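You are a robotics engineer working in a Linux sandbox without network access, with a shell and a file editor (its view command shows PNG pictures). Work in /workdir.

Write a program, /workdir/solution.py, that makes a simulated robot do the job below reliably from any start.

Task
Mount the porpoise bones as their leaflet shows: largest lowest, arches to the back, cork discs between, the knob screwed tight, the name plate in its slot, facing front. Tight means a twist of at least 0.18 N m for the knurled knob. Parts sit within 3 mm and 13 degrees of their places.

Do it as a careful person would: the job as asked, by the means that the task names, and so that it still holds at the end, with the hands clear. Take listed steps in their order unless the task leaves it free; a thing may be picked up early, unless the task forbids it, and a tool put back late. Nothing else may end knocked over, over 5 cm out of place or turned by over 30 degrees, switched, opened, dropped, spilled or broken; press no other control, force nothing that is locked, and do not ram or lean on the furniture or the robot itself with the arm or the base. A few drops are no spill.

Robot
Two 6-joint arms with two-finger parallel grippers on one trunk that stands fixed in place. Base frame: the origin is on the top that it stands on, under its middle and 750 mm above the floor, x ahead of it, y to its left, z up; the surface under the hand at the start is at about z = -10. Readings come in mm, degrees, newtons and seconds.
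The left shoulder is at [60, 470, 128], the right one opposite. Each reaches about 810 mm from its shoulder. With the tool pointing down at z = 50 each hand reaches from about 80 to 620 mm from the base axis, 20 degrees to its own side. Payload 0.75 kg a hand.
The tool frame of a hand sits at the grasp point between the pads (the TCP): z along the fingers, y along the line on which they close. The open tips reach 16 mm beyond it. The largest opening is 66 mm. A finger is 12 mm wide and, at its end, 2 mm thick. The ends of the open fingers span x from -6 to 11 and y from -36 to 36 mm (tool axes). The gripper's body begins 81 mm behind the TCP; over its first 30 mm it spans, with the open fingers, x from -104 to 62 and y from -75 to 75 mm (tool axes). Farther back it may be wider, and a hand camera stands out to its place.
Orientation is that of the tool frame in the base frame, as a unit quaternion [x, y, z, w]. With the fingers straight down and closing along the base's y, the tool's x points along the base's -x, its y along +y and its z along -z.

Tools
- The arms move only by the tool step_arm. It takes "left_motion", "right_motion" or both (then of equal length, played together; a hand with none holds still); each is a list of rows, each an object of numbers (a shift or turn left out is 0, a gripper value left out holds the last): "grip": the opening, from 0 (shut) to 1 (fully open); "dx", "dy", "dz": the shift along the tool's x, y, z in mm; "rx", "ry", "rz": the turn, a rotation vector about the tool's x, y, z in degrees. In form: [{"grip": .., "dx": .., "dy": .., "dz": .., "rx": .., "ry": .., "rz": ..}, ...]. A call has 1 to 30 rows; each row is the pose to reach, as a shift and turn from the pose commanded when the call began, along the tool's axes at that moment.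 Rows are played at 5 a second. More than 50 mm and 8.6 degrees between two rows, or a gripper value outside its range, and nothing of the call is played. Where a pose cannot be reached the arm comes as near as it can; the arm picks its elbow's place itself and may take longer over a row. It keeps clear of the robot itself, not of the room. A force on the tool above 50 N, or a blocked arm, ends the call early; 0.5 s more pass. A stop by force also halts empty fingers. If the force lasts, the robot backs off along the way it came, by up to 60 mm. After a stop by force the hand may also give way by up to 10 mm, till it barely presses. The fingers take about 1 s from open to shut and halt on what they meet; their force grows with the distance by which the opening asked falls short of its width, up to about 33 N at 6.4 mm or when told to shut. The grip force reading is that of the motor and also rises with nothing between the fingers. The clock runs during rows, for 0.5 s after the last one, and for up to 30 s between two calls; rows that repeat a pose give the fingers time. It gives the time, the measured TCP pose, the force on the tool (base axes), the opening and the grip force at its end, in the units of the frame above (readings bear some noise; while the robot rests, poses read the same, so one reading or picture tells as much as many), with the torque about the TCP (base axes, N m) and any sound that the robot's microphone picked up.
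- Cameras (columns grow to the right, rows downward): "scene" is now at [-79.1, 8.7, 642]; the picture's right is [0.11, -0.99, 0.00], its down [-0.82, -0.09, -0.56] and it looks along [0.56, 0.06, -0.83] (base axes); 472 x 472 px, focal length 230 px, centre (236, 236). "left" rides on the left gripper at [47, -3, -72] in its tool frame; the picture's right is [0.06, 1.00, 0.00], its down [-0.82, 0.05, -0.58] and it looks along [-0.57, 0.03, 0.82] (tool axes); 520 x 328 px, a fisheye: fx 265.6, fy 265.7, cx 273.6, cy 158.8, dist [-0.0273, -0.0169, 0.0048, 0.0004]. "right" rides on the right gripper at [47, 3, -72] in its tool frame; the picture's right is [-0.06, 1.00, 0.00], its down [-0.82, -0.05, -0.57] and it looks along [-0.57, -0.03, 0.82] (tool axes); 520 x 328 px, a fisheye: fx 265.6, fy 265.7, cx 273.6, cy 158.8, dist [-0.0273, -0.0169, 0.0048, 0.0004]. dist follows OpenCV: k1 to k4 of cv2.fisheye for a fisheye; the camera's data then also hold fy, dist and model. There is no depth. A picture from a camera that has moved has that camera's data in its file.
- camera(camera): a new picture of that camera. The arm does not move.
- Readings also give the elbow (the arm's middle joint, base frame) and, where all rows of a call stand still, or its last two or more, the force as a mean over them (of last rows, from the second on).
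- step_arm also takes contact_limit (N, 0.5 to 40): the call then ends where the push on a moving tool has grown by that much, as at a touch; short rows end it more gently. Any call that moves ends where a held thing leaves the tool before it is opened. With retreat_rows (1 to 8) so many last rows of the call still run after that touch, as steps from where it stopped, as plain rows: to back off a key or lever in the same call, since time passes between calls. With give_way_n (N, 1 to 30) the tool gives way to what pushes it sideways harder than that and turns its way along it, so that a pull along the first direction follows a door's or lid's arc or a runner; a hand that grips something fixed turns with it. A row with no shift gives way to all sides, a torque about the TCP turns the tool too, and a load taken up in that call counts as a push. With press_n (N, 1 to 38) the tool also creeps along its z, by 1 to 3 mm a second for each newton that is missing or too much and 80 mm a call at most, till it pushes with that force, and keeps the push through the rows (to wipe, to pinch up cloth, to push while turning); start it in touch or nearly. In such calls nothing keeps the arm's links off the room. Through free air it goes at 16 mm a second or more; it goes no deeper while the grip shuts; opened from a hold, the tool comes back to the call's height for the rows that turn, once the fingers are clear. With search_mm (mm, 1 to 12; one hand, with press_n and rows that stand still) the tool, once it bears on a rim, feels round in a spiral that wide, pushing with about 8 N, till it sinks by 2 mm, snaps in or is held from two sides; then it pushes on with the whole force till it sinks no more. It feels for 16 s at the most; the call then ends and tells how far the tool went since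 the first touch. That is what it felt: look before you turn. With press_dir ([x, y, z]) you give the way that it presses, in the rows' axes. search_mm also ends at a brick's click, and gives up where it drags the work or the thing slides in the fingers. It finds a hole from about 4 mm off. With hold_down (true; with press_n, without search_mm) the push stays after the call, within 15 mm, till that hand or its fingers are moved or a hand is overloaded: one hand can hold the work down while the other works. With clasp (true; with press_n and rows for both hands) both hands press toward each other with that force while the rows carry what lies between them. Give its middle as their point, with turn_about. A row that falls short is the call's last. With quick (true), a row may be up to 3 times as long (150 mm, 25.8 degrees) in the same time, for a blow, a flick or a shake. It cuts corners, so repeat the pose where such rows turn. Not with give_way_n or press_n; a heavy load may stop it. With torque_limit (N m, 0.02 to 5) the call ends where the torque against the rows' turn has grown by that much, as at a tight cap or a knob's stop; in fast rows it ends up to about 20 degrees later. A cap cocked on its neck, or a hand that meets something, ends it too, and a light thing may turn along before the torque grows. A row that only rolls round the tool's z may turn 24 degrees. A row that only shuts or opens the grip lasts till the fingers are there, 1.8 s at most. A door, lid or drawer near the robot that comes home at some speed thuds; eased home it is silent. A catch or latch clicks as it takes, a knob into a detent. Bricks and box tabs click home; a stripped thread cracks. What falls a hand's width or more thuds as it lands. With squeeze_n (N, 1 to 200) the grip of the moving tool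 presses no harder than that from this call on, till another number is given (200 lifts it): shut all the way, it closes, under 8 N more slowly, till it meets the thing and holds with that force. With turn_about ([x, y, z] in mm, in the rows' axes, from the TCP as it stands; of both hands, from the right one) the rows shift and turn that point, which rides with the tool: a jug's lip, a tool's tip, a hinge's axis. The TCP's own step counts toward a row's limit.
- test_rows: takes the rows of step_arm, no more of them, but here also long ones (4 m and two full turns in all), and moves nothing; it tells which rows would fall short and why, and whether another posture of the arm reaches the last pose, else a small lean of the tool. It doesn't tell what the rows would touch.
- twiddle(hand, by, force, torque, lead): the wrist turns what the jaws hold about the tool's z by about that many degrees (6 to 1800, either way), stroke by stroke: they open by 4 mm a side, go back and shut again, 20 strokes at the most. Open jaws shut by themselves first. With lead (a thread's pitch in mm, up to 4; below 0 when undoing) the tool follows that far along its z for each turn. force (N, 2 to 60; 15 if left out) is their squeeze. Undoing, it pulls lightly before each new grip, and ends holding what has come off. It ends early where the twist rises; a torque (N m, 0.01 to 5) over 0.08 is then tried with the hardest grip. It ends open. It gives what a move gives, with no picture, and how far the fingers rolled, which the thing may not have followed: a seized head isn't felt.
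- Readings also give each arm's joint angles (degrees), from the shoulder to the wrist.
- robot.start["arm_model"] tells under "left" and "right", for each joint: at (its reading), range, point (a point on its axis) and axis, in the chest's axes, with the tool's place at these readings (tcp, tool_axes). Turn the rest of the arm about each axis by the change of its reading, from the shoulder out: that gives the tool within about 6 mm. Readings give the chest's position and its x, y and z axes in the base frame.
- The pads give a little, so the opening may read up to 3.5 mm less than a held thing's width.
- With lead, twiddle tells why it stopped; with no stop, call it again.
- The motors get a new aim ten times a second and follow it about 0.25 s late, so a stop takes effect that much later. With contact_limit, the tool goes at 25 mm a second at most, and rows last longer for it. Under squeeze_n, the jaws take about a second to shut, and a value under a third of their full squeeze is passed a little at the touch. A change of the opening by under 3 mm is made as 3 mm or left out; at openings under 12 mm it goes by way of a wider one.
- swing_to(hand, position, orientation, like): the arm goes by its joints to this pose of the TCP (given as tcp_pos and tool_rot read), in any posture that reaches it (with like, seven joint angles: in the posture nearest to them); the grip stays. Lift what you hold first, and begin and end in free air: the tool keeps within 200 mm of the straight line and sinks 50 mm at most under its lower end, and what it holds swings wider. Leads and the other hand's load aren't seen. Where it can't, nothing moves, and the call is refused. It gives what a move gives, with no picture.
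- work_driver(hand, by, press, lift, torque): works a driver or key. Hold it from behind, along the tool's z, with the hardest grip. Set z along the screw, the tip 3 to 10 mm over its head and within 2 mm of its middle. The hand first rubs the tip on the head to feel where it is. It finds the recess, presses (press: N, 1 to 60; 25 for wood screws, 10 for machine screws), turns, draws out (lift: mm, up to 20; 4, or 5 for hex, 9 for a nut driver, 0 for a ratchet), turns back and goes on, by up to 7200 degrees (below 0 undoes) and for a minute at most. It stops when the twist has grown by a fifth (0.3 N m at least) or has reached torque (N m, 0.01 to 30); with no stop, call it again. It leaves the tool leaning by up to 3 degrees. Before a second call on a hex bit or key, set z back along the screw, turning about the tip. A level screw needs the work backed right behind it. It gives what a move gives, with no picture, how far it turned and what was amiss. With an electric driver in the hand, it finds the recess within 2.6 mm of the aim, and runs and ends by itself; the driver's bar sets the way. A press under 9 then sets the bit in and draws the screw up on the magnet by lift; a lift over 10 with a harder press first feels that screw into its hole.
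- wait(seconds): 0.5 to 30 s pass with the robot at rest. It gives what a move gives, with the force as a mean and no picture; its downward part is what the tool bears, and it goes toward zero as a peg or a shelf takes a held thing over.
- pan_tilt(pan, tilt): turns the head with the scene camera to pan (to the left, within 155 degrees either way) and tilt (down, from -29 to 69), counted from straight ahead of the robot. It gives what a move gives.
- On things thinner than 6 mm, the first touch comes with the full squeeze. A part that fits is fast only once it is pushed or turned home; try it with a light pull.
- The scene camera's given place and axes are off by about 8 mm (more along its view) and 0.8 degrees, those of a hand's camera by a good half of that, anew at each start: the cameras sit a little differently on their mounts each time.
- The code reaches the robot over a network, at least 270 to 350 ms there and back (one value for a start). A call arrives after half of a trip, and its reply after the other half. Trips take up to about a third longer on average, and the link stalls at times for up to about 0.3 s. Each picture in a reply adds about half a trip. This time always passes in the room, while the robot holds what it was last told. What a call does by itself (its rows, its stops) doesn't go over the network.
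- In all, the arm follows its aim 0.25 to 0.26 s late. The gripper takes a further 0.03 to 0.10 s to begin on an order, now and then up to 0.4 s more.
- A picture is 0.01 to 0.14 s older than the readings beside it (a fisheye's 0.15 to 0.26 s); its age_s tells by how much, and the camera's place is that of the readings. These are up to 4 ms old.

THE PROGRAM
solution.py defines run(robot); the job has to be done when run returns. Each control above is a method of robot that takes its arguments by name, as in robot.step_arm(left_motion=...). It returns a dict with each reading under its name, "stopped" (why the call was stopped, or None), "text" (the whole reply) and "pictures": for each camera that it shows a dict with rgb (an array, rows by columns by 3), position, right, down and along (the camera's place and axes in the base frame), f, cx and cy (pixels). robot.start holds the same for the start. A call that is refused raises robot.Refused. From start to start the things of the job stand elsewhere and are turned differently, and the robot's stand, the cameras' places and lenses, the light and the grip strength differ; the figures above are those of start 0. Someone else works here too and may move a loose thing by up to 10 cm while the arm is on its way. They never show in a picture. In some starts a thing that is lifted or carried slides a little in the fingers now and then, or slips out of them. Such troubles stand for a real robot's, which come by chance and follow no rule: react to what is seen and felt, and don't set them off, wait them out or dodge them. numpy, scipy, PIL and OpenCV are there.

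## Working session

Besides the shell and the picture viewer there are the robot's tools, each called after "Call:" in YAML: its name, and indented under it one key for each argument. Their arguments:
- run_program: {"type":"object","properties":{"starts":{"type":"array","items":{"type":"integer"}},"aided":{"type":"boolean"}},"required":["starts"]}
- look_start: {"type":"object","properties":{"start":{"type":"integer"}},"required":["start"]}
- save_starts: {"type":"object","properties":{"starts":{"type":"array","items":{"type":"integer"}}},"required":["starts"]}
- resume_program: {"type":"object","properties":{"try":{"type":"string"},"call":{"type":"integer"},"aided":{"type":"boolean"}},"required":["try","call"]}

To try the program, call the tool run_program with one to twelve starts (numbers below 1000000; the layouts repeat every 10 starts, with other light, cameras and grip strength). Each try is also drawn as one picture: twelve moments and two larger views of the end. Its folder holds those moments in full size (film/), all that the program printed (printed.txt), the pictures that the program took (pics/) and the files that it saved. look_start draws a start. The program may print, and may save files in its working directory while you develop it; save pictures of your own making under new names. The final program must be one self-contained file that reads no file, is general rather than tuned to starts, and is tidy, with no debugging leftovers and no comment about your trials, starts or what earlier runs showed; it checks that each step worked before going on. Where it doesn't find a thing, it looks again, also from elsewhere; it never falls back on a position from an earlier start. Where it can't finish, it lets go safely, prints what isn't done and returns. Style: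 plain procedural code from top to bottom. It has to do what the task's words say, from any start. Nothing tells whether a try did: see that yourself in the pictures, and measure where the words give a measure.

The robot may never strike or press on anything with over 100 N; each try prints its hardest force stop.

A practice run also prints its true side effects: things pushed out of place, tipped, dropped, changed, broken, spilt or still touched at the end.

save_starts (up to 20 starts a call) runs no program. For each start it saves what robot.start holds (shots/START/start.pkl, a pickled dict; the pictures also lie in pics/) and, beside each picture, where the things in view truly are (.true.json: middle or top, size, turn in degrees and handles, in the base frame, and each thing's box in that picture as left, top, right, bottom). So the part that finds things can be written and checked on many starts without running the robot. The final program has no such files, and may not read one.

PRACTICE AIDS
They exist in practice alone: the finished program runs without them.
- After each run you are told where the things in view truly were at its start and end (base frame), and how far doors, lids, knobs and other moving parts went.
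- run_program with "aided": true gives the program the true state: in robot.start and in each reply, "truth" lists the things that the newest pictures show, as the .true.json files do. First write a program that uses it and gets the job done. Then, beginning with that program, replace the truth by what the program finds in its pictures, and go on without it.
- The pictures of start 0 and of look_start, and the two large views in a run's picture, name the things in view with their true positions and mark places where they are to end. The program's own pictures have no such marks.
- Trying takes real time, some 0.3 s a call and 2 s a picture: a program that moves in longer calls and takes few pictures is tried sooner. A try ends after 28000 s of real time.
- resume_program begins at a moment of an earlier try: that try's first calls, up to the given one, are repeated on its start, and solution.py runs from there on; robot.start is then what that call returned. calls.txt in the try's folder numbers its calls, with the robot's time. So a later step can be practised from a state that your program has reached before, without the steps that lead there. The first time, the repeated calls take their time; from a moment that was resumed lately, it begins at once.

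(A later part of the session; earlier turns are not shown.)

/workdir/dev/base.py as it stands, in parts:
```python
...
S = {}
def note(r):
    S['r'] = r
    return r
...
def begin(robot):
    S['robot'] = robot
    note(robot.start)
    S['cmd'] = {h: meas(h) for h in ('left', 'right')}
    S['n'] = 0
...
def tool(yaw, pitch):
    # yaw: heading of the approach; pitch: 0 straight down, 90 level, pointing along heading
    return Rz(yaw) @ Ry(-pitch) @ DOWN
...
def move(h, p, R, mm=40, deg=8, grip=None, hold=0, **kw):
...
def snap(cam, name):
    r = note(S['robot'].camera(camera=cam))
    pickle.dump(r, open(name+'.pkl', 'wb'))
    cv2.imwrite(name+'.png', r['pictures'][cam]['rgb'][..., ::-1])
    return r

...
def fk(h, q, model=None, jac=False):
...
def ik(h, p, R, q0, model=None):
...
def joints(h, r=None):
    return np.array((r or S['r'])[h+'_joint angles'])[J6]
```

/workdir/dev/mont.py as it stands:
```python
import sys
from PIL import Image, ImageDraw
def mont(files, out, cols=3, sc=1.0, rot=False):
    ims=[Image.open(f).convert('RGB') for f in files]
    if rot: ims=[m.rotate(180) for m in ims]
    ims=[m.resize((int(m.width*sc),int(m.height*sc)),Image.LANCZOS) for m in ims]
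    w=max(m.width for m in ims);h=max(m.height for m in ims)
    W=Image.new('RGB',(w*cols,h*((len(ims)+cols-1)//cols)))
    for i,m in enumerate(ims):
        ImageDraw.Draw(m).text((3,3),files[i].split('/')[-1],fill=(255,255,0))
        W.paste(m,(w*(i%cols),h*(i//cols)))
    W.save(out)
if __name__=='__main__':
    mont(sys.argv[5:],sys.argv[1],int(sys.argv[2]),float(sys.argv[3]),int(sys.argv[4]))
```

```bash
cd /workdir; cat > dev/ba.py <<'EOF'
import sys; sys.path.insert(0,'dev')
from base import *
from scipy.optimize import least_squares
from scipy.sparse import lil_matrix
np.set_printoptions(precision=2,suppress=True,linewidth=200)
def rays(pic, uv):
    uv=np.atleast_2d(uv).astype(float)
    x=(uv[:,0]-pic['cx'])/pic['f']; y=(uv[:,1]-pic['cy'])/pic.get('fy',pic['f'])
    rd=np.hypot(x,y)+1e-12; th=rd.copy(); k=pic['dist']
    for i in range(10):
        t2=th*th; th=rd/(1+t2*(k[0]+t2*(k[1]+t2*(k[2]+t2*k[3]))))
    return np.c_[x/rd*np.sin(th),y/rd*np.sin(th),np.cos(th)]
def camR(pic):
    u,_,vt=np.linalg.svd(np.c_[pic['right'],pic['down'],pic['along']]); return u@vt
def do_ba(pics):
    G=[cv2.cvtColor(p['rgb'],cv2.COLOR_RGB2GRAY) for p in pics]
    mx=np.percentile(np.array([p['rgb'].max(2) for p in pics]),85,axis=0)
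    mask=cv2.erode((mx>125).astype(np.uint8),np.ones((9,9),np.uint8))
    cv2.imwrite('v/mask.png',mask*255)
    sift=cv2.SIFT_create(1200,contrastThreshold=0.02)
    K=[];Dd=[]
    for g in G:
        k,d=sift.detectAndCompute(g,mask); K.append(np.array([a.pt for a in k])-0.25); Dd.append(d)
    Rs=[camR(p) for p in pics]; Ps=[np.array(p['position']) for p in pics]
    B=[rays(p,k) for p,k in zip(pics,K)]
    par={}
    def find(a):
        while par.setdefault(a,a)!=a: a=par[a]
        return a
    bf=cv2.BFMatcher()
    for i in range(len(pics)):
        for j in range(i):
            if Rs[i][:,2]@Rs[j][:,2]<0.8: continue
            m=[a for a,b in bf.knnMatch(Dd[i],Dd[j],k=2) if a.distance<0.7*b.distance]
            if len(m)<20: continue
            a=B[i][[x.queryIdx for x in m]];b=B[j][[x.trainIdx for x in m]]
            E,inl=cv2.findEssentialMat(a[:,:2]/a[:,2:],b[:,:2]/b[:,2:],np.eye(3),cv2.RANSAC,0.999,0.004)
            if inl is None: continue
            for x,ok in zip(m,inl.ravel()):
                if ok: par[find((i,x.queryIdx))]=find((j,x.trainIdx))
    tr={}
    for a in list(par): tr.setdefault(find(a),[]).append(a)
    X=[];obs=[]
    for t in tr.values():
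        ids=[a[0] for a in t]
        if len(set(ids))<len(ids) or len(ids)<4: continue
        A=np.zeros((3,3));b=np.zeros(3)
        for i,k in t:
            d=Rs[i]@B[i][k]; Q=np.eye(3)-np.outer(d,d); A+=Q;b+=Q@Ps[i]
        if np.linalg.eigvalsh(A)[0]/len(t)<2e-4: continue
        x=np.linalg.solve(A,b)
        err=[np.linalg.norm(np.cross(Rs[i]@B[i][k],(x-Ps[i])/np.linalg.norm(x-Ps[i]))) for i,k in t]
        if max(err)>0.06 or any((x-Ps[i])@Rs[i]@B[i][k]<30 for i,k in t): continue
        for i,k in t: obs.append((i,len(X),*B[i][k]))
        X.append(x)
    obs=np.array(obs);X=np.array(X);ci=obs[:,0].astype(int);pi=obs[:,1].astype(int);bv=obs[:,2:]
    print(len(X),'points',len(obs),'obs',np.bincount(ci))
    e1=np.cross(bv,[0,1,0]);e1/=np.linalg.norm(e1,axis=1)[:,None];e2=np.cross(bv,e1)
    Eb=np.stack([e1,e2],1)
    R=np.array(Rs);P=np.array(Ps);n=len(R)
    import scipy.sparse as sp, scipy.sparse.linalg as spl
    for it in range(25):
        d=X[pi]-P[ci];L=np.linalg.norm(d,axis=1);u=d/L[:,None]
        Ew=np.einsum('nij,nkj->nki',R[ci],Eb)
        r=265*np.einsum('nki,ni->nk',Ew,u)
        Jx=265*(Ew-r[:,:,None]/265*u[:,None,:])/L[:,None,None]
        Jr=265*np.cross(Ew,u[:,None,:])
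        c=max(0.4,4*0.6**it); w=1/np.sqrt(1+(np.linalg.norm(r,axis=1)/c)**2)
        rows=np.arange(2*len(ci)).reshape(-1,2,1).repeat(3,2)
        def blk(J,col): return sp.coo_matrix(((J*w[:,None,None]).ravel(),(rows.ravel(),(col[:,None,None]+np.arange(3)+0*rows).ravel())),shape=(2*len(ci),6*n+3*len(X)))
        J=(blk(-Jx,6*ci)+blk(Jr,6*ci+3)+blk(Jx,6*n+3*pi)).tocsr()
        pw=np.r_[np.tile([1e-3]*3+[1]*3,n),np.full(3*len(X),1e-8)]
        pr=np.r_[np.c_[P-np.array(Ps),Rot.from_matrix(R@np.array(Rs).transpose(0,2,1)).as_rotvec()].ravel(),np.zeros(3*len(X))]
        H=(J.T@J+sp.diags(pw)).tocsc()
        dx=-spl.spsolve(H,J.T@(r*w[:,None]).ravel()+pw*pr)
        dc=dx[:6*n].reshape(-1,6);P=P+dc[:,:3];R=Rot.from_rotvec(dc[:,3:]).as_matrix()@R;X=X+dx[6*n:].reshape(-1,3)
    print('median px',np.median(np.linalg.norm(r,axis=1)))
    return P,R,X,np.bincount(ci,minlength=n)
if __name__=='__main__':
    D=pickle.load(open(sys.argv[1],'rb'))
    E=[e for e in D['log'] if 'pic' in e]
    P,R,X,cnt=do_ba([e['pic'] for e in E])
    pickle.dump((P,R,X,cnt),open(sys.argv[1]+'.ba','wb'))
    for e,p,r,c in zip(E,P,R,cnt):
        print(e['tag'],c,p-e['pic']['position'],Rot.from_matrix(r@camR(e['pic']).T).as_rotvec(degrees=True))
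EOF
time python3 dev/ba.py runs/005_start0/log.pkl
```

```text
923 points 10284 obs [204 173 184 206 176 224 199 202 170 190 194 214 199 216 186 198 162 197 225 202 166 235 190 194  59 166 144 115 109 161  62 120 141 125 143 101  52 135 107 113  99 146  57 161 123 148 140  45 114
  61 101 112 167 151  36  60 109 127  85 153  57 152 114 103 166  64  34  99  80  82 103 168 167 141]
median px 0.30365167047285097
j0 204 [-0.81 -0.1   0.57] [ 0.05 -0.3  -0.17]
j0 173 [-1.2   0.22  0.62] [ 0.06 -0.32 -0.21]
j0 184 [-1.19 -0.19  0.22] [ 0.09 -0.31 -0.19]
j0 206 [-0.77 -0.03  0.43] [ 0.05 -0.31 -0.18]
j1 176 [-0.75  0.02  0.38] [ 0.05 -0.34 -0.21]
j1 224 [-0.79  0.03  0.1 ] [ 0.06 -0.33 -0.16]
j1 199 [-0.79 -0.03 -0.11] [ 0.06 -0.35 -0.17]
j1 202 [-0.7  -0.01  0.33] [ 0.04 -0.31 -0.21]
j2 170 [-0.9   0.21  0.39] [ 0.06 -0.3  -0.2 ]
j2 190 [-0.64 -0.    0.19] [ 0.05 -0.31 -0.16]
j2 194 [-0.78  0.1  -0.02] [ 0.07 -0.34 -0.2 ]
j2 214 [-0.83  0.08  0.41] [ 0.03 -0.3  -0.18]
j3 199 [-1.12 -0.12  0.25] [ 0.   -0.33 -0.22]
j3 216 [-0.72 -0.09  0.2 ] [ 0.06 -0.31 -0.22]
j3 186 [-0.78  0.16  0.58] [ 0.02 -0.29 -0.22]
j3 198 [-1.18  0.26  0.71] [ 0.02 -0.31 -0.19]
j4 162 [-0.63  0.19  0.15] [ 0.04 -0.32 -0.19]
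j4 197 [-1.02  0.08  0.2 ] [ 0.03 -0.35 -0.23]
j4 225 [-0.65 -0.08  0.32] [ 0.04 -0.32 -0.19]
j4 202 [-0.98 -0.12  0.75] [ 0.01 -0.27 -0.16]
j5 166 [-1.04 -0.25  0.31] [ 0.05 -0.31 -0.18]
j5 235 [-0.6   0.07  0.24] [ 0.07 -0.3  -0.19]
j5 190 [-1.02 -0.35  0.37] [ 0.08 -0.32 -0.2 ]
j5 194 [-0.84  0.1   0.38] [ 0.06 -0.31 -0.19]
rand 59 [1.34 0.34 0.22] [ 0.53 -0.37  0.26]
rand 166 [-0.33 -0.05  0.81] [ 0.13 -0.35 -0.14]
rand 144 [2.25 0.26 0.23] [ 0.25 -0.75 -0.42]
rand 115 [ 1.66  0.49 -0.74] [ 0.15 -0.6  -0.35]
rand 109 [0.85 0.35 0.71] [ 0.11 -0.46 -0.47]
rand 161 [-0.43  0.26 -0.27] [ 0.05 -0.52 -0.59]
rand 62 [-0.51 -0.08 -0.02] [-0.34 -0.31 -0.16]
rand 120 [-0.42 -0.36  0.11] [-0.47 -0.63 -0.77]
rand 141 [ 1.72  0.04 -0.51] [-0.07 -0.57 -0.48]
rand 125 [ 1.49 -0.06  0.41] [ 0.35 -0.63 -0.11]
rand 143 [ 2.33  0.54 -1.07] [-0.1  -0.74 -0.69]
rand 101 [ 2.33  0.71 -1.67] [-0.21 -0.73 -0.77]
rand 52 [ 1.08 -0.17 -0.56] [-0.37 -0.5  -0.19]
rand 135 [ 1.91 -0.32 -1.22] [-0.4  -0.65 -0.9 ]
rand 107 [-1.14 -0.61 -0.41] [-0.38 -0.46 -0.46]
rand 113 [-0.72 -0.31 -0.3 ] [-0.44 -0.61 -0.79]
rand 99 [-0.46 -0.43 -0.3 ] [-0.5  -0.52 -0.54]
rand 146 [ 1.74  0.65 -0.32] [ 0.46 -0.74 -0.43]
rand 57 [-2.31 -0.74 -0.08] [-0.1   0.17  0.35]
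rand 161 [-0.65 -1.79  0.09] [-0.56 -0.23 -0.69]
rand 123 [-0.06 -0.5  -0.41] [-0.65 -0.62 -0.76]
rand 148 [1.74 0.68 0.26] [ 0.48 -0.77 -0.42]
rand 140 [2.05 0.34 0.39] [ 0.39 -0.73 -0.28]
rand 45 [-0.21  0.23 -1.83] [-0.64 -0.87 -0.26]
rand 114 [ 0.86  0.11 -1.32] [-0.21 -0.71 -0.84]
rand 61 [ 1.77  0.78 -1.23] [-0.06 -0.61 -0.33]
rand 101 [ 0.44  0.07 -1.52] [-0.21 -0.71 -0.73]
rand 112 [-0.83 -0.15 -0.2 ] [-0.45 -0.56 -0.64]
rand 167 [ 1.72  0.36 -0.81] [ 0.13 -0.73 -0.65]
rand 151 [ 0.52 -0.77  0.99] [ 0.03 -0.45 -0.39]
rand 36 [-0.49 -0.1  -0.98] [-0.14 -0.56 -0.22]
rand 60 [ 0.12 -0.28  1.09] [-0.93 -0.32 -0.39]
rand 109 [-1.17 -1.28  0.79] [-0.39 -0.3  -0.3 ]
rand 127 [-0.45 -0.63  0.37] [-0.39 -0.55 -0.71]
rand 85 [ 0.7   1.62 -0.13] [ 0.57 -0.45  0.09]
rand 153 [-1.25 -1.07  0.3 ] [-0.39 -0.39 -0.62]
rand 57 [-0.49 -0.73  0.39] [-0.21 -0.13 -0.02]
rand 152 [0.43 0.72 0.39] [ 0.08 -0.56 -0.61]
rand 114 [1.02 1.55 0.52] [ 0.75 -0.57  0.11]
rand 103 [-0.75 -2.31  0.69] [-0.67 -0.37 -0.72]
rand 166 [ 2.12  0.33 -0.25] [ 0.31 -0.68 -0.39]
rand 64 [-1.06  0.57 -0.45] [ 0.11 -0.22  0.12]
rand 34 [ 0.86  0.27 -1.11] [-0.51 -0.48 -0.31]
rand 99 [-1.27 -0.9   0.42] [-0.21 -0.31 -0.14]
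rand 80 [1.36 0.43 0.33] [ 0.43 -0.33  0.3 ]
rand 82 [ 0.38  0.14 -0.1 ] [-0.4  -0.34 -0.29]
rand 103 [ 0.24 -0.4  -1.35] [-0.61 -0.69 -0.57]
rand 168 [-0.2   0.34  1.45] [ 0.27 -0.41 -0.23]
rand 167 [-0.37  0.75  0.1 ] [ 0.41 -0.46 -0.25]
rand 141 [1.3  0.95 0.13] [ 0.57 -0.76 -0.32]
real	0m57.241s
user	1m6.237s
sys	0m1.260s
```

```bash
cd /workdir; cat > dev/fitm.py <<'EOF'
import sys; sys.path.insert(0,'dev')
from ba import *
D=pickle.load(open(sys.argv[1],'rb')); M=D['model']
E=[e for e in D['log'] if 'pic' in e]
P,R,X,cnt=pickle.load(open(sys.argv[1]+'.ba','rb'))
h=E[0]['h']
Q=[];C=[];lag=[]
for e in E:
    r=e['r2']; pic=e['pic']
    pm=np.array(r[h+'_tcp_pos']);Rm=Rot.from_quat(r[h+'_tool_rot']).as_matrix()
    C.append(np.r_[Rm.T@(pic['position']-pm),Rot.from_matrix(Rm.T@camR(pic)).as_rotvec(degrees=True)])
C=np.array(C);print('mount',C.mean(0),C.std(0))
Cp=C.mean(0)[:3];CR=Rot.from_rotvec(C.mean(0)[3:],degrees=True).as_matrix()
for e in E:
    r=e['r2']; pic=e['pic']; Rm=camR(pic)@CR.T
    q=ik(h,np.array(r[h+'_tcp_pos']),Rm,joints(h,r),M)[0]; Q.append(q); lag.append(ik(h,e['p'],e['R'],q,M)[0]-q)
Q=np.array(Q);lag=np.array(lag)
print('q - reading',(Q-np.array([joints(h,e['r2']) for e in E])).mean(0),(Q-np.array([joints(h,e['r2']) for e in E])).std(0))
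def grav(q):
    # horizontal lever of upper arm, forearm and hand
    a=np.radians(q[1]+11.3);b=np.radians(q[1]+q[2])
    p,Rt,J=fk(h,q,M,True)
    t=np.array([np.cross(J[3:,j],Rt[:,2])[2] for j in range(6)])
    return np.sin(a),np.sin(b),-t
Gv=[grav(q) for q in Q]
def model(x,use):
    out=[]
    for q,g,l in zip(Q,Gv,lag):
        dq=np.r_[0,x[0:4],0]*1.0
        if 's' in use:
            dq[1]+=x[17]*g[0]+x[18]*g[1]+x[19]*g[2][1]
            dq[2]+=x[20]*g[1]+x[21]*g[2][2]
            dq[3]+=x[22]*g[2][3]; dq[4]+=x[23]*g[2][4]
        if 'l' in use: dq+=x[24:30]*l
        if 'g' in use: dq+=x[30:36]*(q-Q.mean(0))/100
        p,Rt=fk(h,q+dq,M)
        Rc=Rt@Rot.from_rotvec(x[4:7],degrees=True).as_matrix()@CR; pc=p+Rt@(Cp+x[7:10])
        G=Rot.from_rotvec(x[10:13],degrees=True).as_matrix()
        out.append((G@(pc-[250,-150,200])*(1+x[16]/100)+[250,-150,200]+x[13:16],G@Rc))
    return out
w=np.minimum(1,np.sqrt(cnt/120)); w[:24]*=0.4
def res(x,use):
    o=model(x,use)
    rr=np.array([np.r_[p-a,Rot.from_matrix(r@b.T).as_rotvec(degrees=True)] for (a,b),p,r in zip(o,P,R)])
    return np.r_[(rr*w[:,None]/[.3,.3,.3,.04,.04,.04]).ravel(),x/5]
for use in ('','s','sl','sg'):
    s=least_squares(res,np.zeros(36),args=(use,),loss='soft_l1',max_nfev=12)
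    x=s.x;rr=s.fun[:-36].reshape(-1,6)*[.3,.3,.3,.04,.04,.04]
    print(use,'rms',np.sqrt((rr[24:]**2).mean(0)).round(3),'off',x[:4],'mount',x[4:10],'G',x[10:17],'sag',x[17:24],'lag',x[24:30],'gain',x[30:])
EOF
time python3 dev/fitm.py runs/005_start0/log.pkl
```

```text
Traceback (most recent call last):
  File "/workdir/dev/fitm.py", line 10, in <module>
    pm=np.array(r[h+'_tcp_pos']);Rm=Rot.from_quat(r[h+'_tool_rot']).as_matrix()
                ~^^^^^^^^^^^^^^
KeyError: 'right_tcp_pos'

real	0m0.405s
user	0m0.506s
sys	0m0.072s
```

```bash
cd /workdir; python3 -c "
import pickle
D=pickle.load(open('runs/005_start0/log.pkl','rb'))
e=D['log'][-1];print(e['r2']);print(e['r'])
r=pickle.load(open('runs/003_start0/b1.pkl','rb'));print(r.keys(),r['text'])
"; sed -i "s/e\['r2'\]/e['r']/g" dev/fitm.py; time python3 dev/fitm.py runs/005_start0/log.pkl
```

```text
{'stopped': None, 'taken': ''}
{'stopped': None, 't': 275.3, 'left_tcp_pos': [249.7, 330.7, 299.5], 'left_tool_rot': [0.0, 1.0, -0.006, -0.001], 'left_wrist_force': [0.6, -1.9, 1.1], 'left_mean force': [1.02, -1.5, 1.52], 'left_torque': [-0.01, -0.01, 0.02], 'left_gripper_width': 66.0, 'left_finger_force': 0.0, 'left_joint angles': [35.7, -22.0, 0.0, 98.4, 0.6, 103.3, 35.9], 'left_elbow': [14.2, 503.1, 429.2], 'right_tcp_pos': [228.1, -155.8, 236.1], 'right_tool_rot': [-0.042, 0.957, -0.003, 0.287], 'right_wrist_force': [-1.0, -0.3, -1.4], 'right_mean force': [0.02, -0.45, -1.57], 'right_torque': [0.01, -0.01, 0.04], 'right_gripper_width': 66.0, 'right_finger_force': 0.0, 'right_joint angles': [79.3, -7.9, 0.0, 103.8, -33.2, 78.2, 79.5], 'right_elbow': [63.1, -453.1, 433.1], "right joints allow a turn about the tool's z of": [90.0, -250.0], 'chest position': [0.1, 0.0, 128.2], 'chest axes': [[1.0, 0.0, 0.0], [0.0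, 1.0, 0.0], [0.0, 0.0, 1.0]], 'head pan, tilt': [6.1, 55.7]}
dict_keys(['stopped', 'text', 'taken', 'truth', 'pictures']) taken
mount [ 48.59   2.36 -71.24 -26.78 -28.53  90.28] [0.16 0.18 0.17 0.06 0.06 0.06]
q - reading [-0.    0.01 -0.01  0.   -0.    0.01] [0.04 0.04 0.04 0.05 0.04 0.05]
 rms [0.27 0.28 0.4  0.06 0.05 0.03] off [ 0.23 -0.09 -1.1  -0.34] mount [-0.16  0.43  1.08 -1.95  3.62 -1.71] G [-0.09 -0.11  0.21 -1.5  -3.73 -1.75  0.05] sag [0. 0. 0. 0. 0. 0. 0.] lag [0. 0. 0. 0. 0. 0.] gain [0. 0. 0. 0. 0. 0.]
s rms [0.24 0.27 0.4  0.05 0.05 0.03] off [ 1.06 -0.43 -1.1  -0.36] mount [-0.16  0.42  1.1  -1.79  3.42 -1.45] G [-0.07 -0.12  0.23 -1.6  -3.31 -1.22 -0.06] sag [ 0.07 -0.83 -0.19  0.4   0.04 -0.01  0.11] lag [0. 0. 0. 0. 0. 0.] gain [0. 0. 0. 0. 0. 0.]
sl rms [0.24 0.27 0.4  0.05 0.05 0.02] off [ 1.09 -0.45 -1.12 -0.37] mount [-0.16  0.43  1.1  -1.76  3.42 -1.4 ] G [-0.03 -0.13  0.22 -1.59 -3.31 -0.87 -0.08] sag [ 0.08 -0.84 -0.2   0.44  0.03  0.01  0.13] lag [0.   0.   0.01 0.03 0.01 0.02] gain [0. 0. 0. 0. 0. 0.]
sg rms [0.24 0.26 0.4  0.04 0.05 0.02] off [ 0.72 -0.72 -1.11 -0.25] mount [-0.17  0.46  1.1  -1.67  3.43 -1.41] G [-0.08 -0.08  0.24 -1.8  -3.49 -1.66 -0.11] sag [-1.21 -0.47 -0.19  0.59  0.02 -0.18 -0.07] lag [ 0.  0.  0. -0.  0.  0.] gain [ 0.04  2.33  0.17 -0.22 -0.22 -0.06]
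real	0m17.757s
user	0m20.682s
sys	0m0.036s
```

```bash
cd /workdir && sed -i "s/    S\['r'\] = r/    if 't' in r: S['r'] = r/" dev/base.py && cat > dev/e4.py <<'EOF'
def grip(h, g, n=1, **kw):
    r = note(S['robot'].step_arm(**{h+'_motion': [{'grip': g}]*n}, **kw))
    print('grip', g, r[h+'_gripper_width'], r[h+'_finger_force'], r['stopped'], [l for l in r['text'].split('\n') if 'sound' in l or 'hear' in l])
    return r
def run(robot):
    begin(robot)
    move('left', [250, 330, 300], tool(0, 0))
    h = 'right'
    for name, (x, y), yaw, drop in (('largest', (392, -164), 6, 140), ('third smallest', (280, -216), -33, 95), ('second smallest', (291, -77), 9, 60)):
        R = tool(yaw+45, 0)
        move(h, [x, y, 120], R, grip=1)
        move(h, [x, y, 50], R, hold=2); snap(h, name+'_a')
        move(h, [x, y, 18], R, mm=8, hold=2); snap(h, name+'_b')
        grip(h, 0, 3, squeeze_n=6); snap(h, name+'_c')
        move(h, [x, y, 18+drop], R, mm=15, hold=2); snap(h, name+'_d')
        r = grip(h, 1, 3); print(r['text']); snap(h, name+'_e')
        move(h, [x, y, 160], R)
    move(h, [250, -120, 200], tool(60, 55))
    move('left', [250, 230, 190], tool(-70, 50), hold=2); snap('left', 'p0')
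    move(h, [322, 25, 175], tool(60, 55), mm=15, hold=2); snap(h, 'p1'); snap('left', 'p2')
    d = np.array([np.cos(np.radians(150)), np.sin(np.radians(150)), 0])
    for k in range(20, 56, 4):
        r = move(h, np.array([322, 25, 175])+k*d, tool(60, 55), mm=4, hold=3); snap('left', 'push%d' % k); print(r[h+'_mean force'])
    move(h, [322, 25, 175], tool(60, 55), mm=4, hold=2); snap('left', 'p3')
    move(h, [250, -120, 200], tool(60, 55))
EOF
cat dev/base.py dev/e4.py > solution.py
```

```text
(no output)
```

Call:
run_program:
  starts: [0]

```text
start 0: the program ran to its end; ended at 94 s after 64 calls; force stops 1, the hardest at 76 N; side effects: none; picture: runs/006_start0/film.png
truly, at the start (base frame, mm): largest vertebra middle [414.0, -162.0, 8.0], turned -84.0 degrees; cork disc middle [192.0, 98.0, 7.0], turned -88.0 degrees; second largest vertebra middle [395.0, 231.0, 8.0], turned -94.0 degrees; cork disc middle [193.0, 50.0, 7.0], turned -88.0 degrees; third largest vertebra middle [261.0, 284.0, 7.0], turned -144.0 degrees; cork disc middle [195.0, 2.0, 7.0], turned -88.0 degrees; third smallest vertebra middle [293.0, -224.0, 7.0], turned -123.0 degrees; cork disc middle [197.0, -47.0, 7.0], turned -88.0 degrees; second smallest vertebra middle [302.0, -75.0, 6.0], turned -81.0 degrees; cork disc middle [199.0, -95.0, 7.0], turned -88.0 degrees; smallest vertebra middle [325.0, 137.0, 6.0], turned -93.0 degrees; name plate middle [182.0, 205.0, 9.0], turned -88.0 degrees; knurled knob middle [193.0, -164.0, 6.0], turned -33.0 degrees; bone display stand middle [320.0, 31.0, 95.0], turned -88.0 degrees; tail bone project board middle [407.0, 35.0, -3.0], turned -88.0 degrees; tail bone leaflet middle [555.0, 43.0, 122.0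], turned -88.0 degrees
truly, at the end (base frame, mm): largest vertebra middle [385.0, -175.0, 8.0], turned -42.0 degrees; cork disc middle [191.0, 99.0, 7.0], turned -88.0 degrees; second largest vertebra middle [395.0, 231.0, 8.0], turned -94.0 degrees; cork disc middle [193.0, 50.0, 7.0], turned -88.0 degrees; third largest vertebra middle [261.0, 284.0, 7.0], turned -144.0 degrees; cork disc middle [195.0, 2.0, 7.0], turned -88.0 degrees; third smallest vertebra middle [285.0, -229.0, 7.0], turned -127.0 degrees; cork disc middle [197.0, -47.0, 7.0], turned -88.0 degrees; second smallest vertebra middle [299.0, -86.0, 6.0], turned -85.0 degrees; cork disc middle [199.0, -95.0, 7.0], turned -88.0 degrees; smallest vertebra middle [325.0, 137.0, 6.0], turned -93.0 degrees; name plate middle [182.0, 205.0, 9.0], turned -88.0 degrees; knurled knob middle [193.0, -164.0, 6.0], turned -33.0 degrees; bone display stand middle [322.0, 34.0, 95.0], turned -85.0 degrees; tail bone project board middle [407.0, 35.0, -3.0], turned -88.0 degrees; tail bone leaflet middle [542.0, 53.0, 122.0], turned -89.0 degrees
 103.4, 35.9]
left_elbow: [14.2, 503.1, 429.2]
right_tcp_pos: [290.1, -84.3, 62.1]
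right_tool_rot: [-0.451, 0.892, -0.008, -0.014]
right_wrist_force: [0.0, -0.4, -1.3]
right_mean force: [-0.07, -0.07, -1.57]
right_torque: [0.03, -0.01, 0.02]
right_gripper_width: 66.0
right_finger_force: 0.0
right_joint angles: [59.1, 24.5, 0.0, 88.0, 0.1, 69.4, 5.5]
right_elbow: [152.1, -317.0, 375.9]
right joints allow a turn about the tool's z of: [170.0, -180.0]
chest position: [0.1, 0.0, 128.2]
chest axes: [[1.0, 0.0, 0.0], [0.0, 1.0, 0.0], [0.0, 0.0, 1.0]]
head pan, tilt: [6.1, 55.7]
stops so far: 1, the hardest at 76 N
move right [291 -77 160] err [  0.1  -6.3 -17.1] rot [-1.5  0.9 -0.5] F [0.2, -0.7, -1.4] w 66.0 None [] t 56.7
move right [ 250 -120  200] err [ 2.1 -2.2 -6.9] rot [-0.6  0.5 -0.8] F [1.2, 2.1, 1.2] w 66.0 None [] t 58.9
move left [250 230 190] err [ 1.8 -1.7  5.4] rot [-0.9 -0.3 -0.2] F [0.8, -0.9, 1.4] w 66.0 None [] t 62.4
move right [322  25 175] err [ 0.2 -5.3 -8.6] rot [-0.4  0.5 -0.3] F [-1.6, -2.5, -0.8] w 66.0 None [] t 66.4
move right [304.7  35.  175. ] err [ 3.6 -7.1 -8.8] rot [-0.6  0.1 -0.5] F [-0.2, -3.2, -0.3] w 66.0 None [] t 70.0
[-0.68, -3.28, -0.22]
move right [301.2  37.  175. ] err [ 4.1 -7.  -8.8] rot [-0.7  0.  -0.4] F [-0.9, -3.3, 0.1] w 66.0 None [] t 72.1
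[-0.58, -2.99, 0.25]
move right [297.8  39.  175. ] err [ 4.3 -6.9 -9.3] rot [-0.7  0.  -0.4] F [-1.3, -3.6, 0.1] w 66.0 None [] t 74.3
[-0.24, -3.35, -0.22]
move right [294.3  41.  175. ] err [ 6.1 -7.9 -9.5] rot [-0.7 -0.1 -0.8] F [0.5, -4.8, 0.5] w 66.0 None [] t 76.6
[-0.27, -3.42, 0.36]
move right [290.8  43.  175. ] err [ 9.8 -9.6 -8.9] rot [-0.8 -0.1 -1.1] F [1.0, -2.5, -0.2] w 66.0 None [] t 78.7
[0.9, -3.79, 0.6]
move right [287.4  45.  175. ] err [ 13.4 -11.1  -8.1] rot [-0.8 -0.2 -1.6] F [1.8, -3.8, 0.7] w 66.0 None [] t 80.8
[1.61, -4.86, 0.58]
move right [283.9  47.  175. ] err [ 17.3 -12.5  -7. ] rot [-0.8 -0.2 -1.9] F [2.9, -3.7, 1.5] w 66.0 None [] t 83.2
[2.69, -4.58, 1.07]
move right [280.4  49.  175. ] err [ 21.  -14.   -6.9] rot [-0.7 -0.4 -2.2] F [2.5, -4.2, 1.6] w 66.0 None [] t 85.3
[3.23, -4.76, 1.48]
move right [277.  51. 175.] err [ 23.2 -15.3  -6.4] rot [-0.6 -0.4 -2.4] F [3.7, -4.8, 2.2] w 66.0 None [] t 87.5
[3.83, -4.55, 1.65]
move right [322  25 175] err [  0.   -1.7 -13.8] rot [-0.8  0.6 -0.3] F [1.3, 2.6, -0.1] w 66.0 None [] t 91.8
move right [ 250 -120  200] err [ 2.7 -0.8 -7.9] rot [ 0.   0.  -0.1] F [0.4, 1.9, 0.5] w 66.0 None [] t 94.2
```

```bash
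cd /workdir/runs/006_start0; grep -E "^(move|grip|sound|heard|stop)|thud|sound" printed.txt | cut -c1-260 | head -40; python3 ../../dev/mont.py ../../v/a.png 4 0.9 0 largest_?.png third*_?.png second*_?.png;  python3 ../../dev/mont.py ../../v/b.png 3 1.2 1 p1.png p2.png push32.png push44.png push52.png p3.png
```

```text
move left [250 330 300] err [ 0.6  0.  -0.1] rot [-0.7 -0.1  0.1] F [1.6, -1.0, 1.7] w 66.0 None [] t 2.5
move right [ 392 -164  120] err [-1.3 -2.7  0.6] rot [-0.4  0.3 -0.8] F [-2.3, -2.4, -1.0] w 66.0 None [] t 4.8
move right [ 392 -164   50] err [3.8 2.5 8.2] rot [ 0.4 -0.6 -0.4] F [1.3, 0.3, 1.5] w 66.0 None [] t 6.5
move right [ 392 -164   18] err [2.8 2.  5.2] rot [ 0.4 -0.6 -0.4] F [1.3, 1.1, 3.1] w 66.0 None [] t 9.0
grip 0 2.0 4.4 None []
move right [ 392 -164  158] err [ -2.2  -3.5 -45.9] rot [-1.3  1.2 -0.3] F [0.1, -0.3, -1.2] w 0.3 stopped in row 8 (right hand): the held thing left the tool; the commanded pose is now the measured one [] t 17.5
grip 1 66.0 0.0 None []
move right [ 392 -164  160] err [ -2.7  -3.5 -47.6] rot [-1.3  1.3 -0.3] F [0.3, 0.3, -0.4] w 66.0 None [] t 21.9
move right [ 280 -216  120] err [  0.6  -4.2 -43.6] rot [-1.5  1.   0.1] F [1.7, 1.8, -0.2] w 66.0 None [] t 23.7
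move right [ 280 -216   50] err [  0.   -3.7 -36.5] rot [-0.6  0.4 -0.2] F [-1.5, -1.5, 11.6] w 65.6 None [] t 25.4
move right [ 280 -216   18] err [ 0.  -3.7 -4.6] rot [-0.   0.3 -0.2] F [-1.0, -1.5, -0.1] w 66.0 stopped in row 4 (right hand): the force on the tool passed its limit at 76 N (the readings are from after the stop); the commanded pose is now the measured one [
grip 0 32.0 8.4 None []
move right [ 280 -216  113] err [ -1.   -5.6 -11.2] rot [-0.9  0.8 -0.4] F [-0.4, 0.0, -3.0] w 32.0 None [] t 35.1
grip 1 66.0 0.1 None []
stops so far: 1, the hardest at 76 N
move right [ 280 -216  160] err [ -1.2  -4.9 -11. ] rot [-0.9  0.8 -0.4] F [0.5, -0.4, -2.5] w 66.0 None [] t 39.1
move right [291 -77 120] err [ 0.2 -6.8 -8.8] rot [-0.5  0.3 -1. ] F [-2.0, -2.3, -0.7] w 66.0 None [] t 41.2
move right [291 -77  50] err [ 3.2 -1.3 -3. ] rot [ 0.2 -0.2 -0.7] F [0.1, 0.6, 0.8] w 66.0 None [] t 42.9
move right [291 -77  18] err [ 3.2 -1.3 -1.4] rot [ 0.2 -0.2 -0.7] F [-0.1, 1.0, 0.8] w 66.0 None [] t 45.4
grip 0 29.9 6.8 None []
move right [291 -77  78] err [ -0.4  -7.7 -16.7] rot [-1.7  0.9 -0.4] F [0.0, -0.4, -2.3] w 29.9 None [] t 52.3
grip 1 66.0 0.0 None []
stops so far: 1, the hardest at 76 N
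move right [291 -77 160] err [  0.1  -6.3 -17.1] rot [-1.5  0.9 -0.5] F [0.2, -0.7, -1.4] w 66.0 None [] t 56.7
move right [ 250 -120  200] err [ 2.1 -2.2 -6.9] rot [-0.6  0.5 -0.8] F [1.2, 2.1, 1.2] w 66.0 None [] t 58.9
move left [250 230 190] err [ 1.8 -1.7  5.4] rot [-0.9 -0.3 -0.2] F [0.8, -0.9, 1.4] w 66.0 None [] t 62.4
move right [322  25 175] err [ 0.2 -5.3 -8.6] rot [-0.4  0.5 -0.3] F [-1.6, -2.5, -0.8] w 66.0 None [] t 66.4
move right [304.7  35.  175. ] err [ 3.6 -7.1 -8.8] rot [-0.6  0.1 -0.5] F [-0.2, -3.2, -0.3] w 66.0 None [] t 70.0
move right [301.2  37.  175. ] err [ 4.1 -7.  -8.8] rot [-0.7  0.  -0.4] F [-0.9, -3.3, 0.1] w 66.0 None [] t 72.1
move right [297.8  39.  175. ] err [ 4.3 -6.9 -9.3] rot [-0.7  0.  -0.4] F [-1.3, -3.6, 0.1] w 66.0 None [] t 74.3
move right [294.3  41.  175. ] err [ 6.1 -7.9 -9.5] rot [-0.7 -0.1 -0.8] F [0.5, -4.8, 0.5] w 66.0 None [] t 76.6
move right [290.8  43.  175. ] err [ 9.8 -9.6 -8.9] rot [-0.8 -0.1 -1.1] F [1.0, -2.5, -0.2] w 66.0 None [] t 78.7
move right [287.4  45.  175. ] err [ 13.4 -11.1  -8.1] rot [-0.8 -0.2 -1.6] F [1.8, -3.8, 0.7] w 66.0 None [] t 80.8
move right [283.9  47.  175. ] err [ 17.3 -12.5  -7. ] rot [-0.8 -0.2 -1.9] F [2.9, -3.7, 1.5] w 66.0 None [] t 83.2
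move right [280.4  49.  175. ] err [ 21.  -14.   -6.9] rot [-0.7 -0.4 -2.2] F [2.5, -4.2, 1.6] w 66.0 None [] t 85.3
move right [277.  51. 175.] err [ 23.2 -15.3  -6.4] rot [-0.6 -0.4 -2.4] F [3.7, -4.8, 2.2] w 66.0 None [] t 87.5
move right [322  25 175] err [  0.   -1.7 -13.8] rot [-0.8  0.6 -0.3] F [1.3, 2.6, -0.1] w 66.0 None [] t 91.8
move right [ 250 -120  200] err [ 2.7 -0.8 -7.9] rot [ 0.   0.  -0.1] F [0.4, 1.9, 0.5] w 66.0 None [] t 94.2
```

View /workdir/v/a.png

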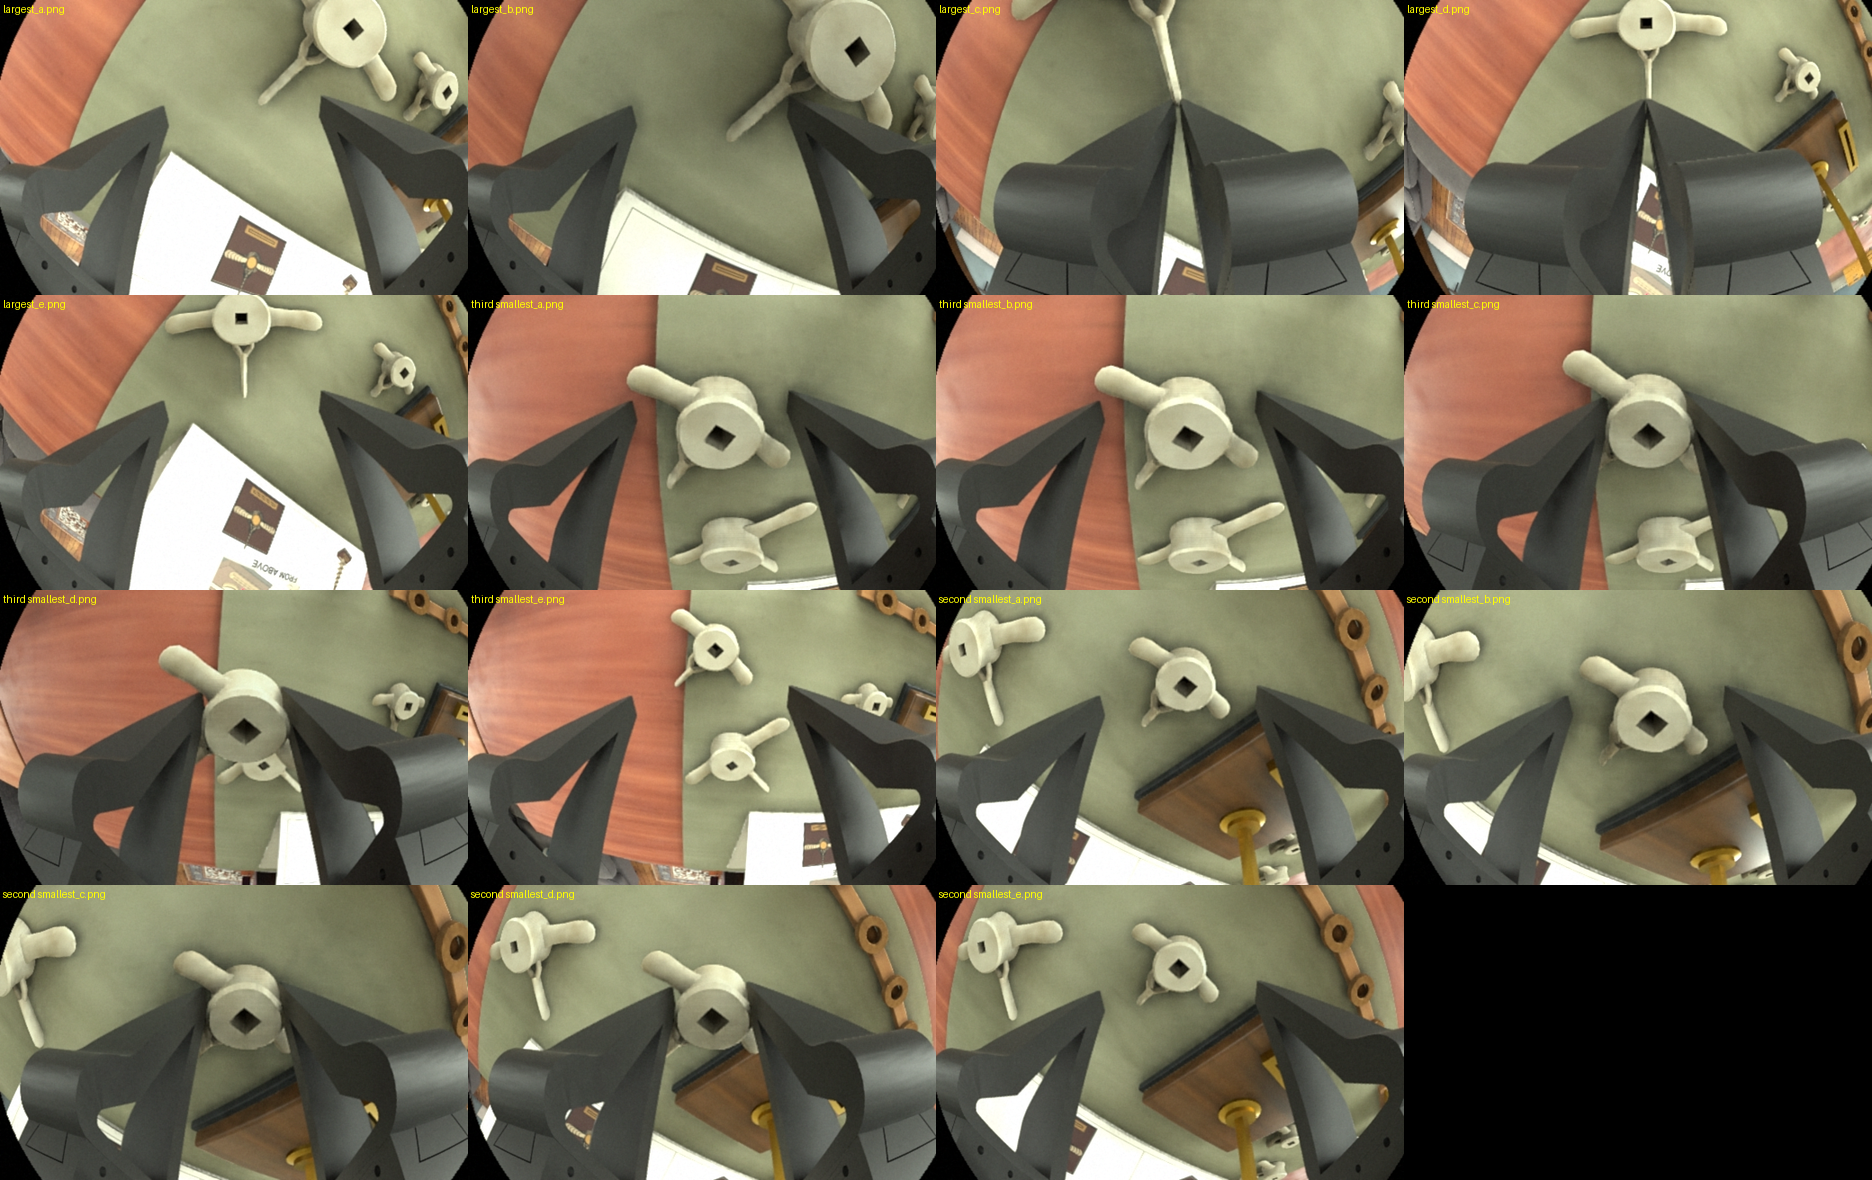

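View /workdir/v/b.png

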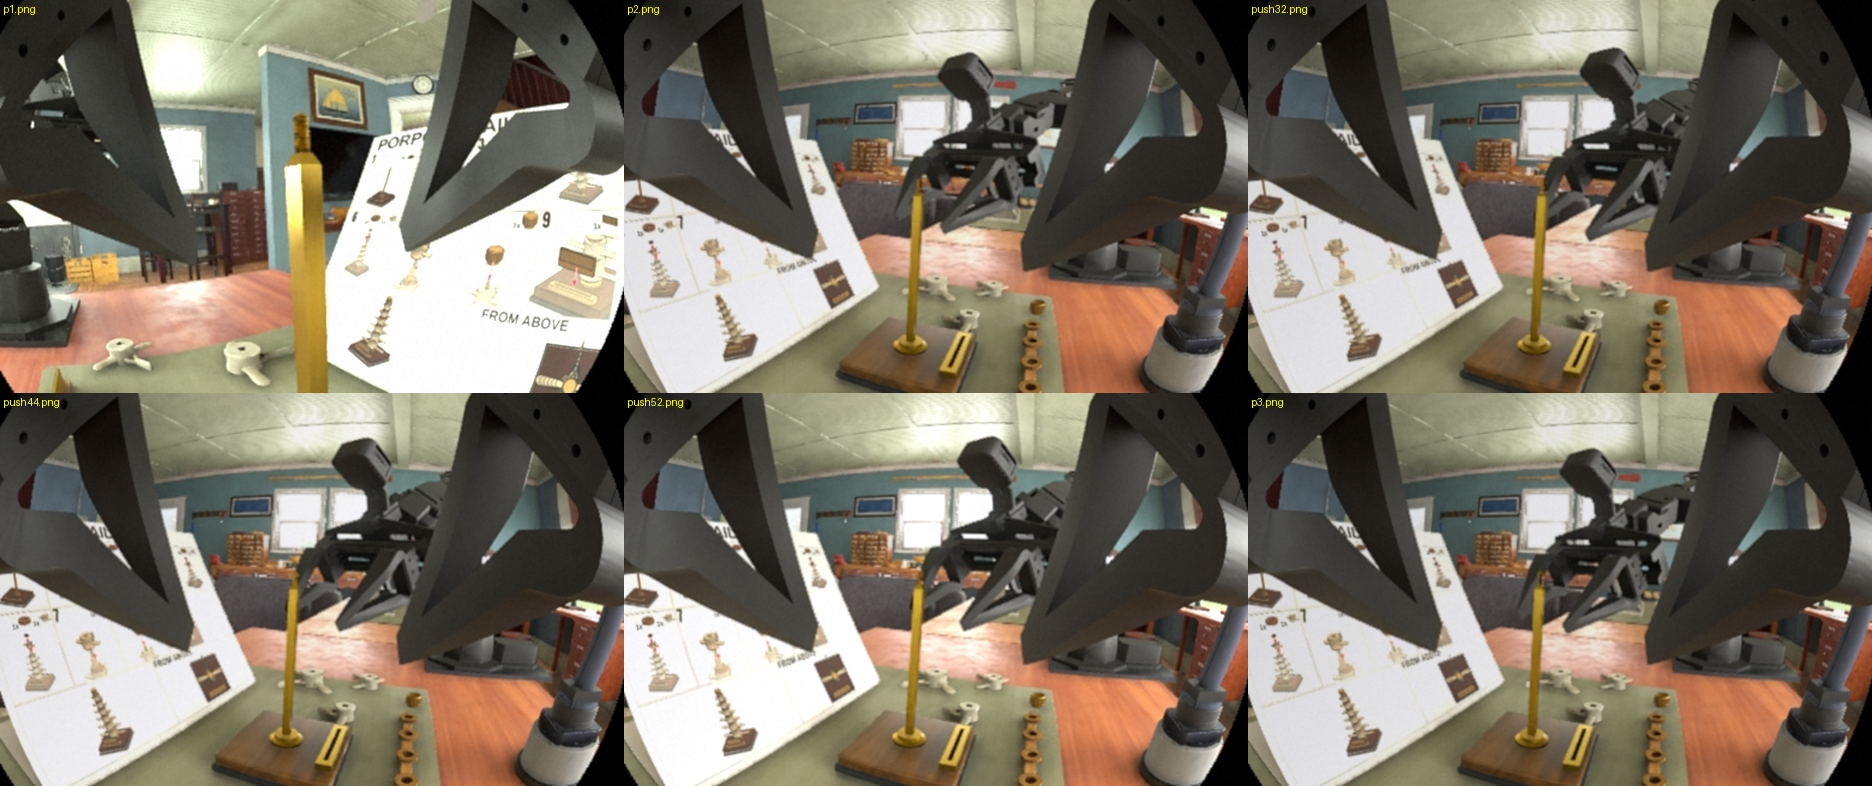

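```bash
cd /workdir; cat > dev/t1.py <<'EOF'
import sys; sys.path.insert(0,'dev')
from ba import *
def bp(f,uv,z):
    p=pickle.load(open('runs/006_start0/'+f+'.pkl','rb'))['pictures']['right']
    d=camR(p)@rays(p,np.array(uv)/0.9)[0]; return p['position']+d*(z-p['position'][2])/d[2]
print('hole',bp('largest_a',(353,28),20),bp('largest_b',(857-468,51),20),bp('largest_d',(1646-1404,22),20))
print('leaf',bp('largest_a',(171,152),-4),bp('largest_b',(626-468,187),-4),bp('largest_e',(193,424-295),-4),bp('third smallest_e',(748-468,812-590),-4))
print('stand',bp('second smallest_a',(1136-936,797-590),-4),bp('second smallest_b',(1596-1404,830-590),-4),bp('second smallest_c',(193,1147-885),-4),bp('second smallest_e',(1140-936,1089-885),-4))
EOF
python3 dev/t1.py; cd runs/006_start0;  python3 ../../dev/mont.py ../../v/a.png 4 1 0 film/*.png; grep -n -i -E "sound|thud|hear" printed.txt
```

```text
hole [ 332.86 -155.34   20.  ] [ 333.91 -154.94   20.  ] [ 368.7  -194.76   20.  ]
leaf [ 473.45 -159.92   -4.  ] [ 473.21 -160.22   -4.  ] [ 468.35 -155.33   -4.  ] [ 460.97 -155.81   -4.  ]
stand [389.1  -25.23  -4.  ] [392.13 -25.24  -4.  ] [420.39  -0.28  -4.  ] [388.21 -25.62  -4.  ]
```

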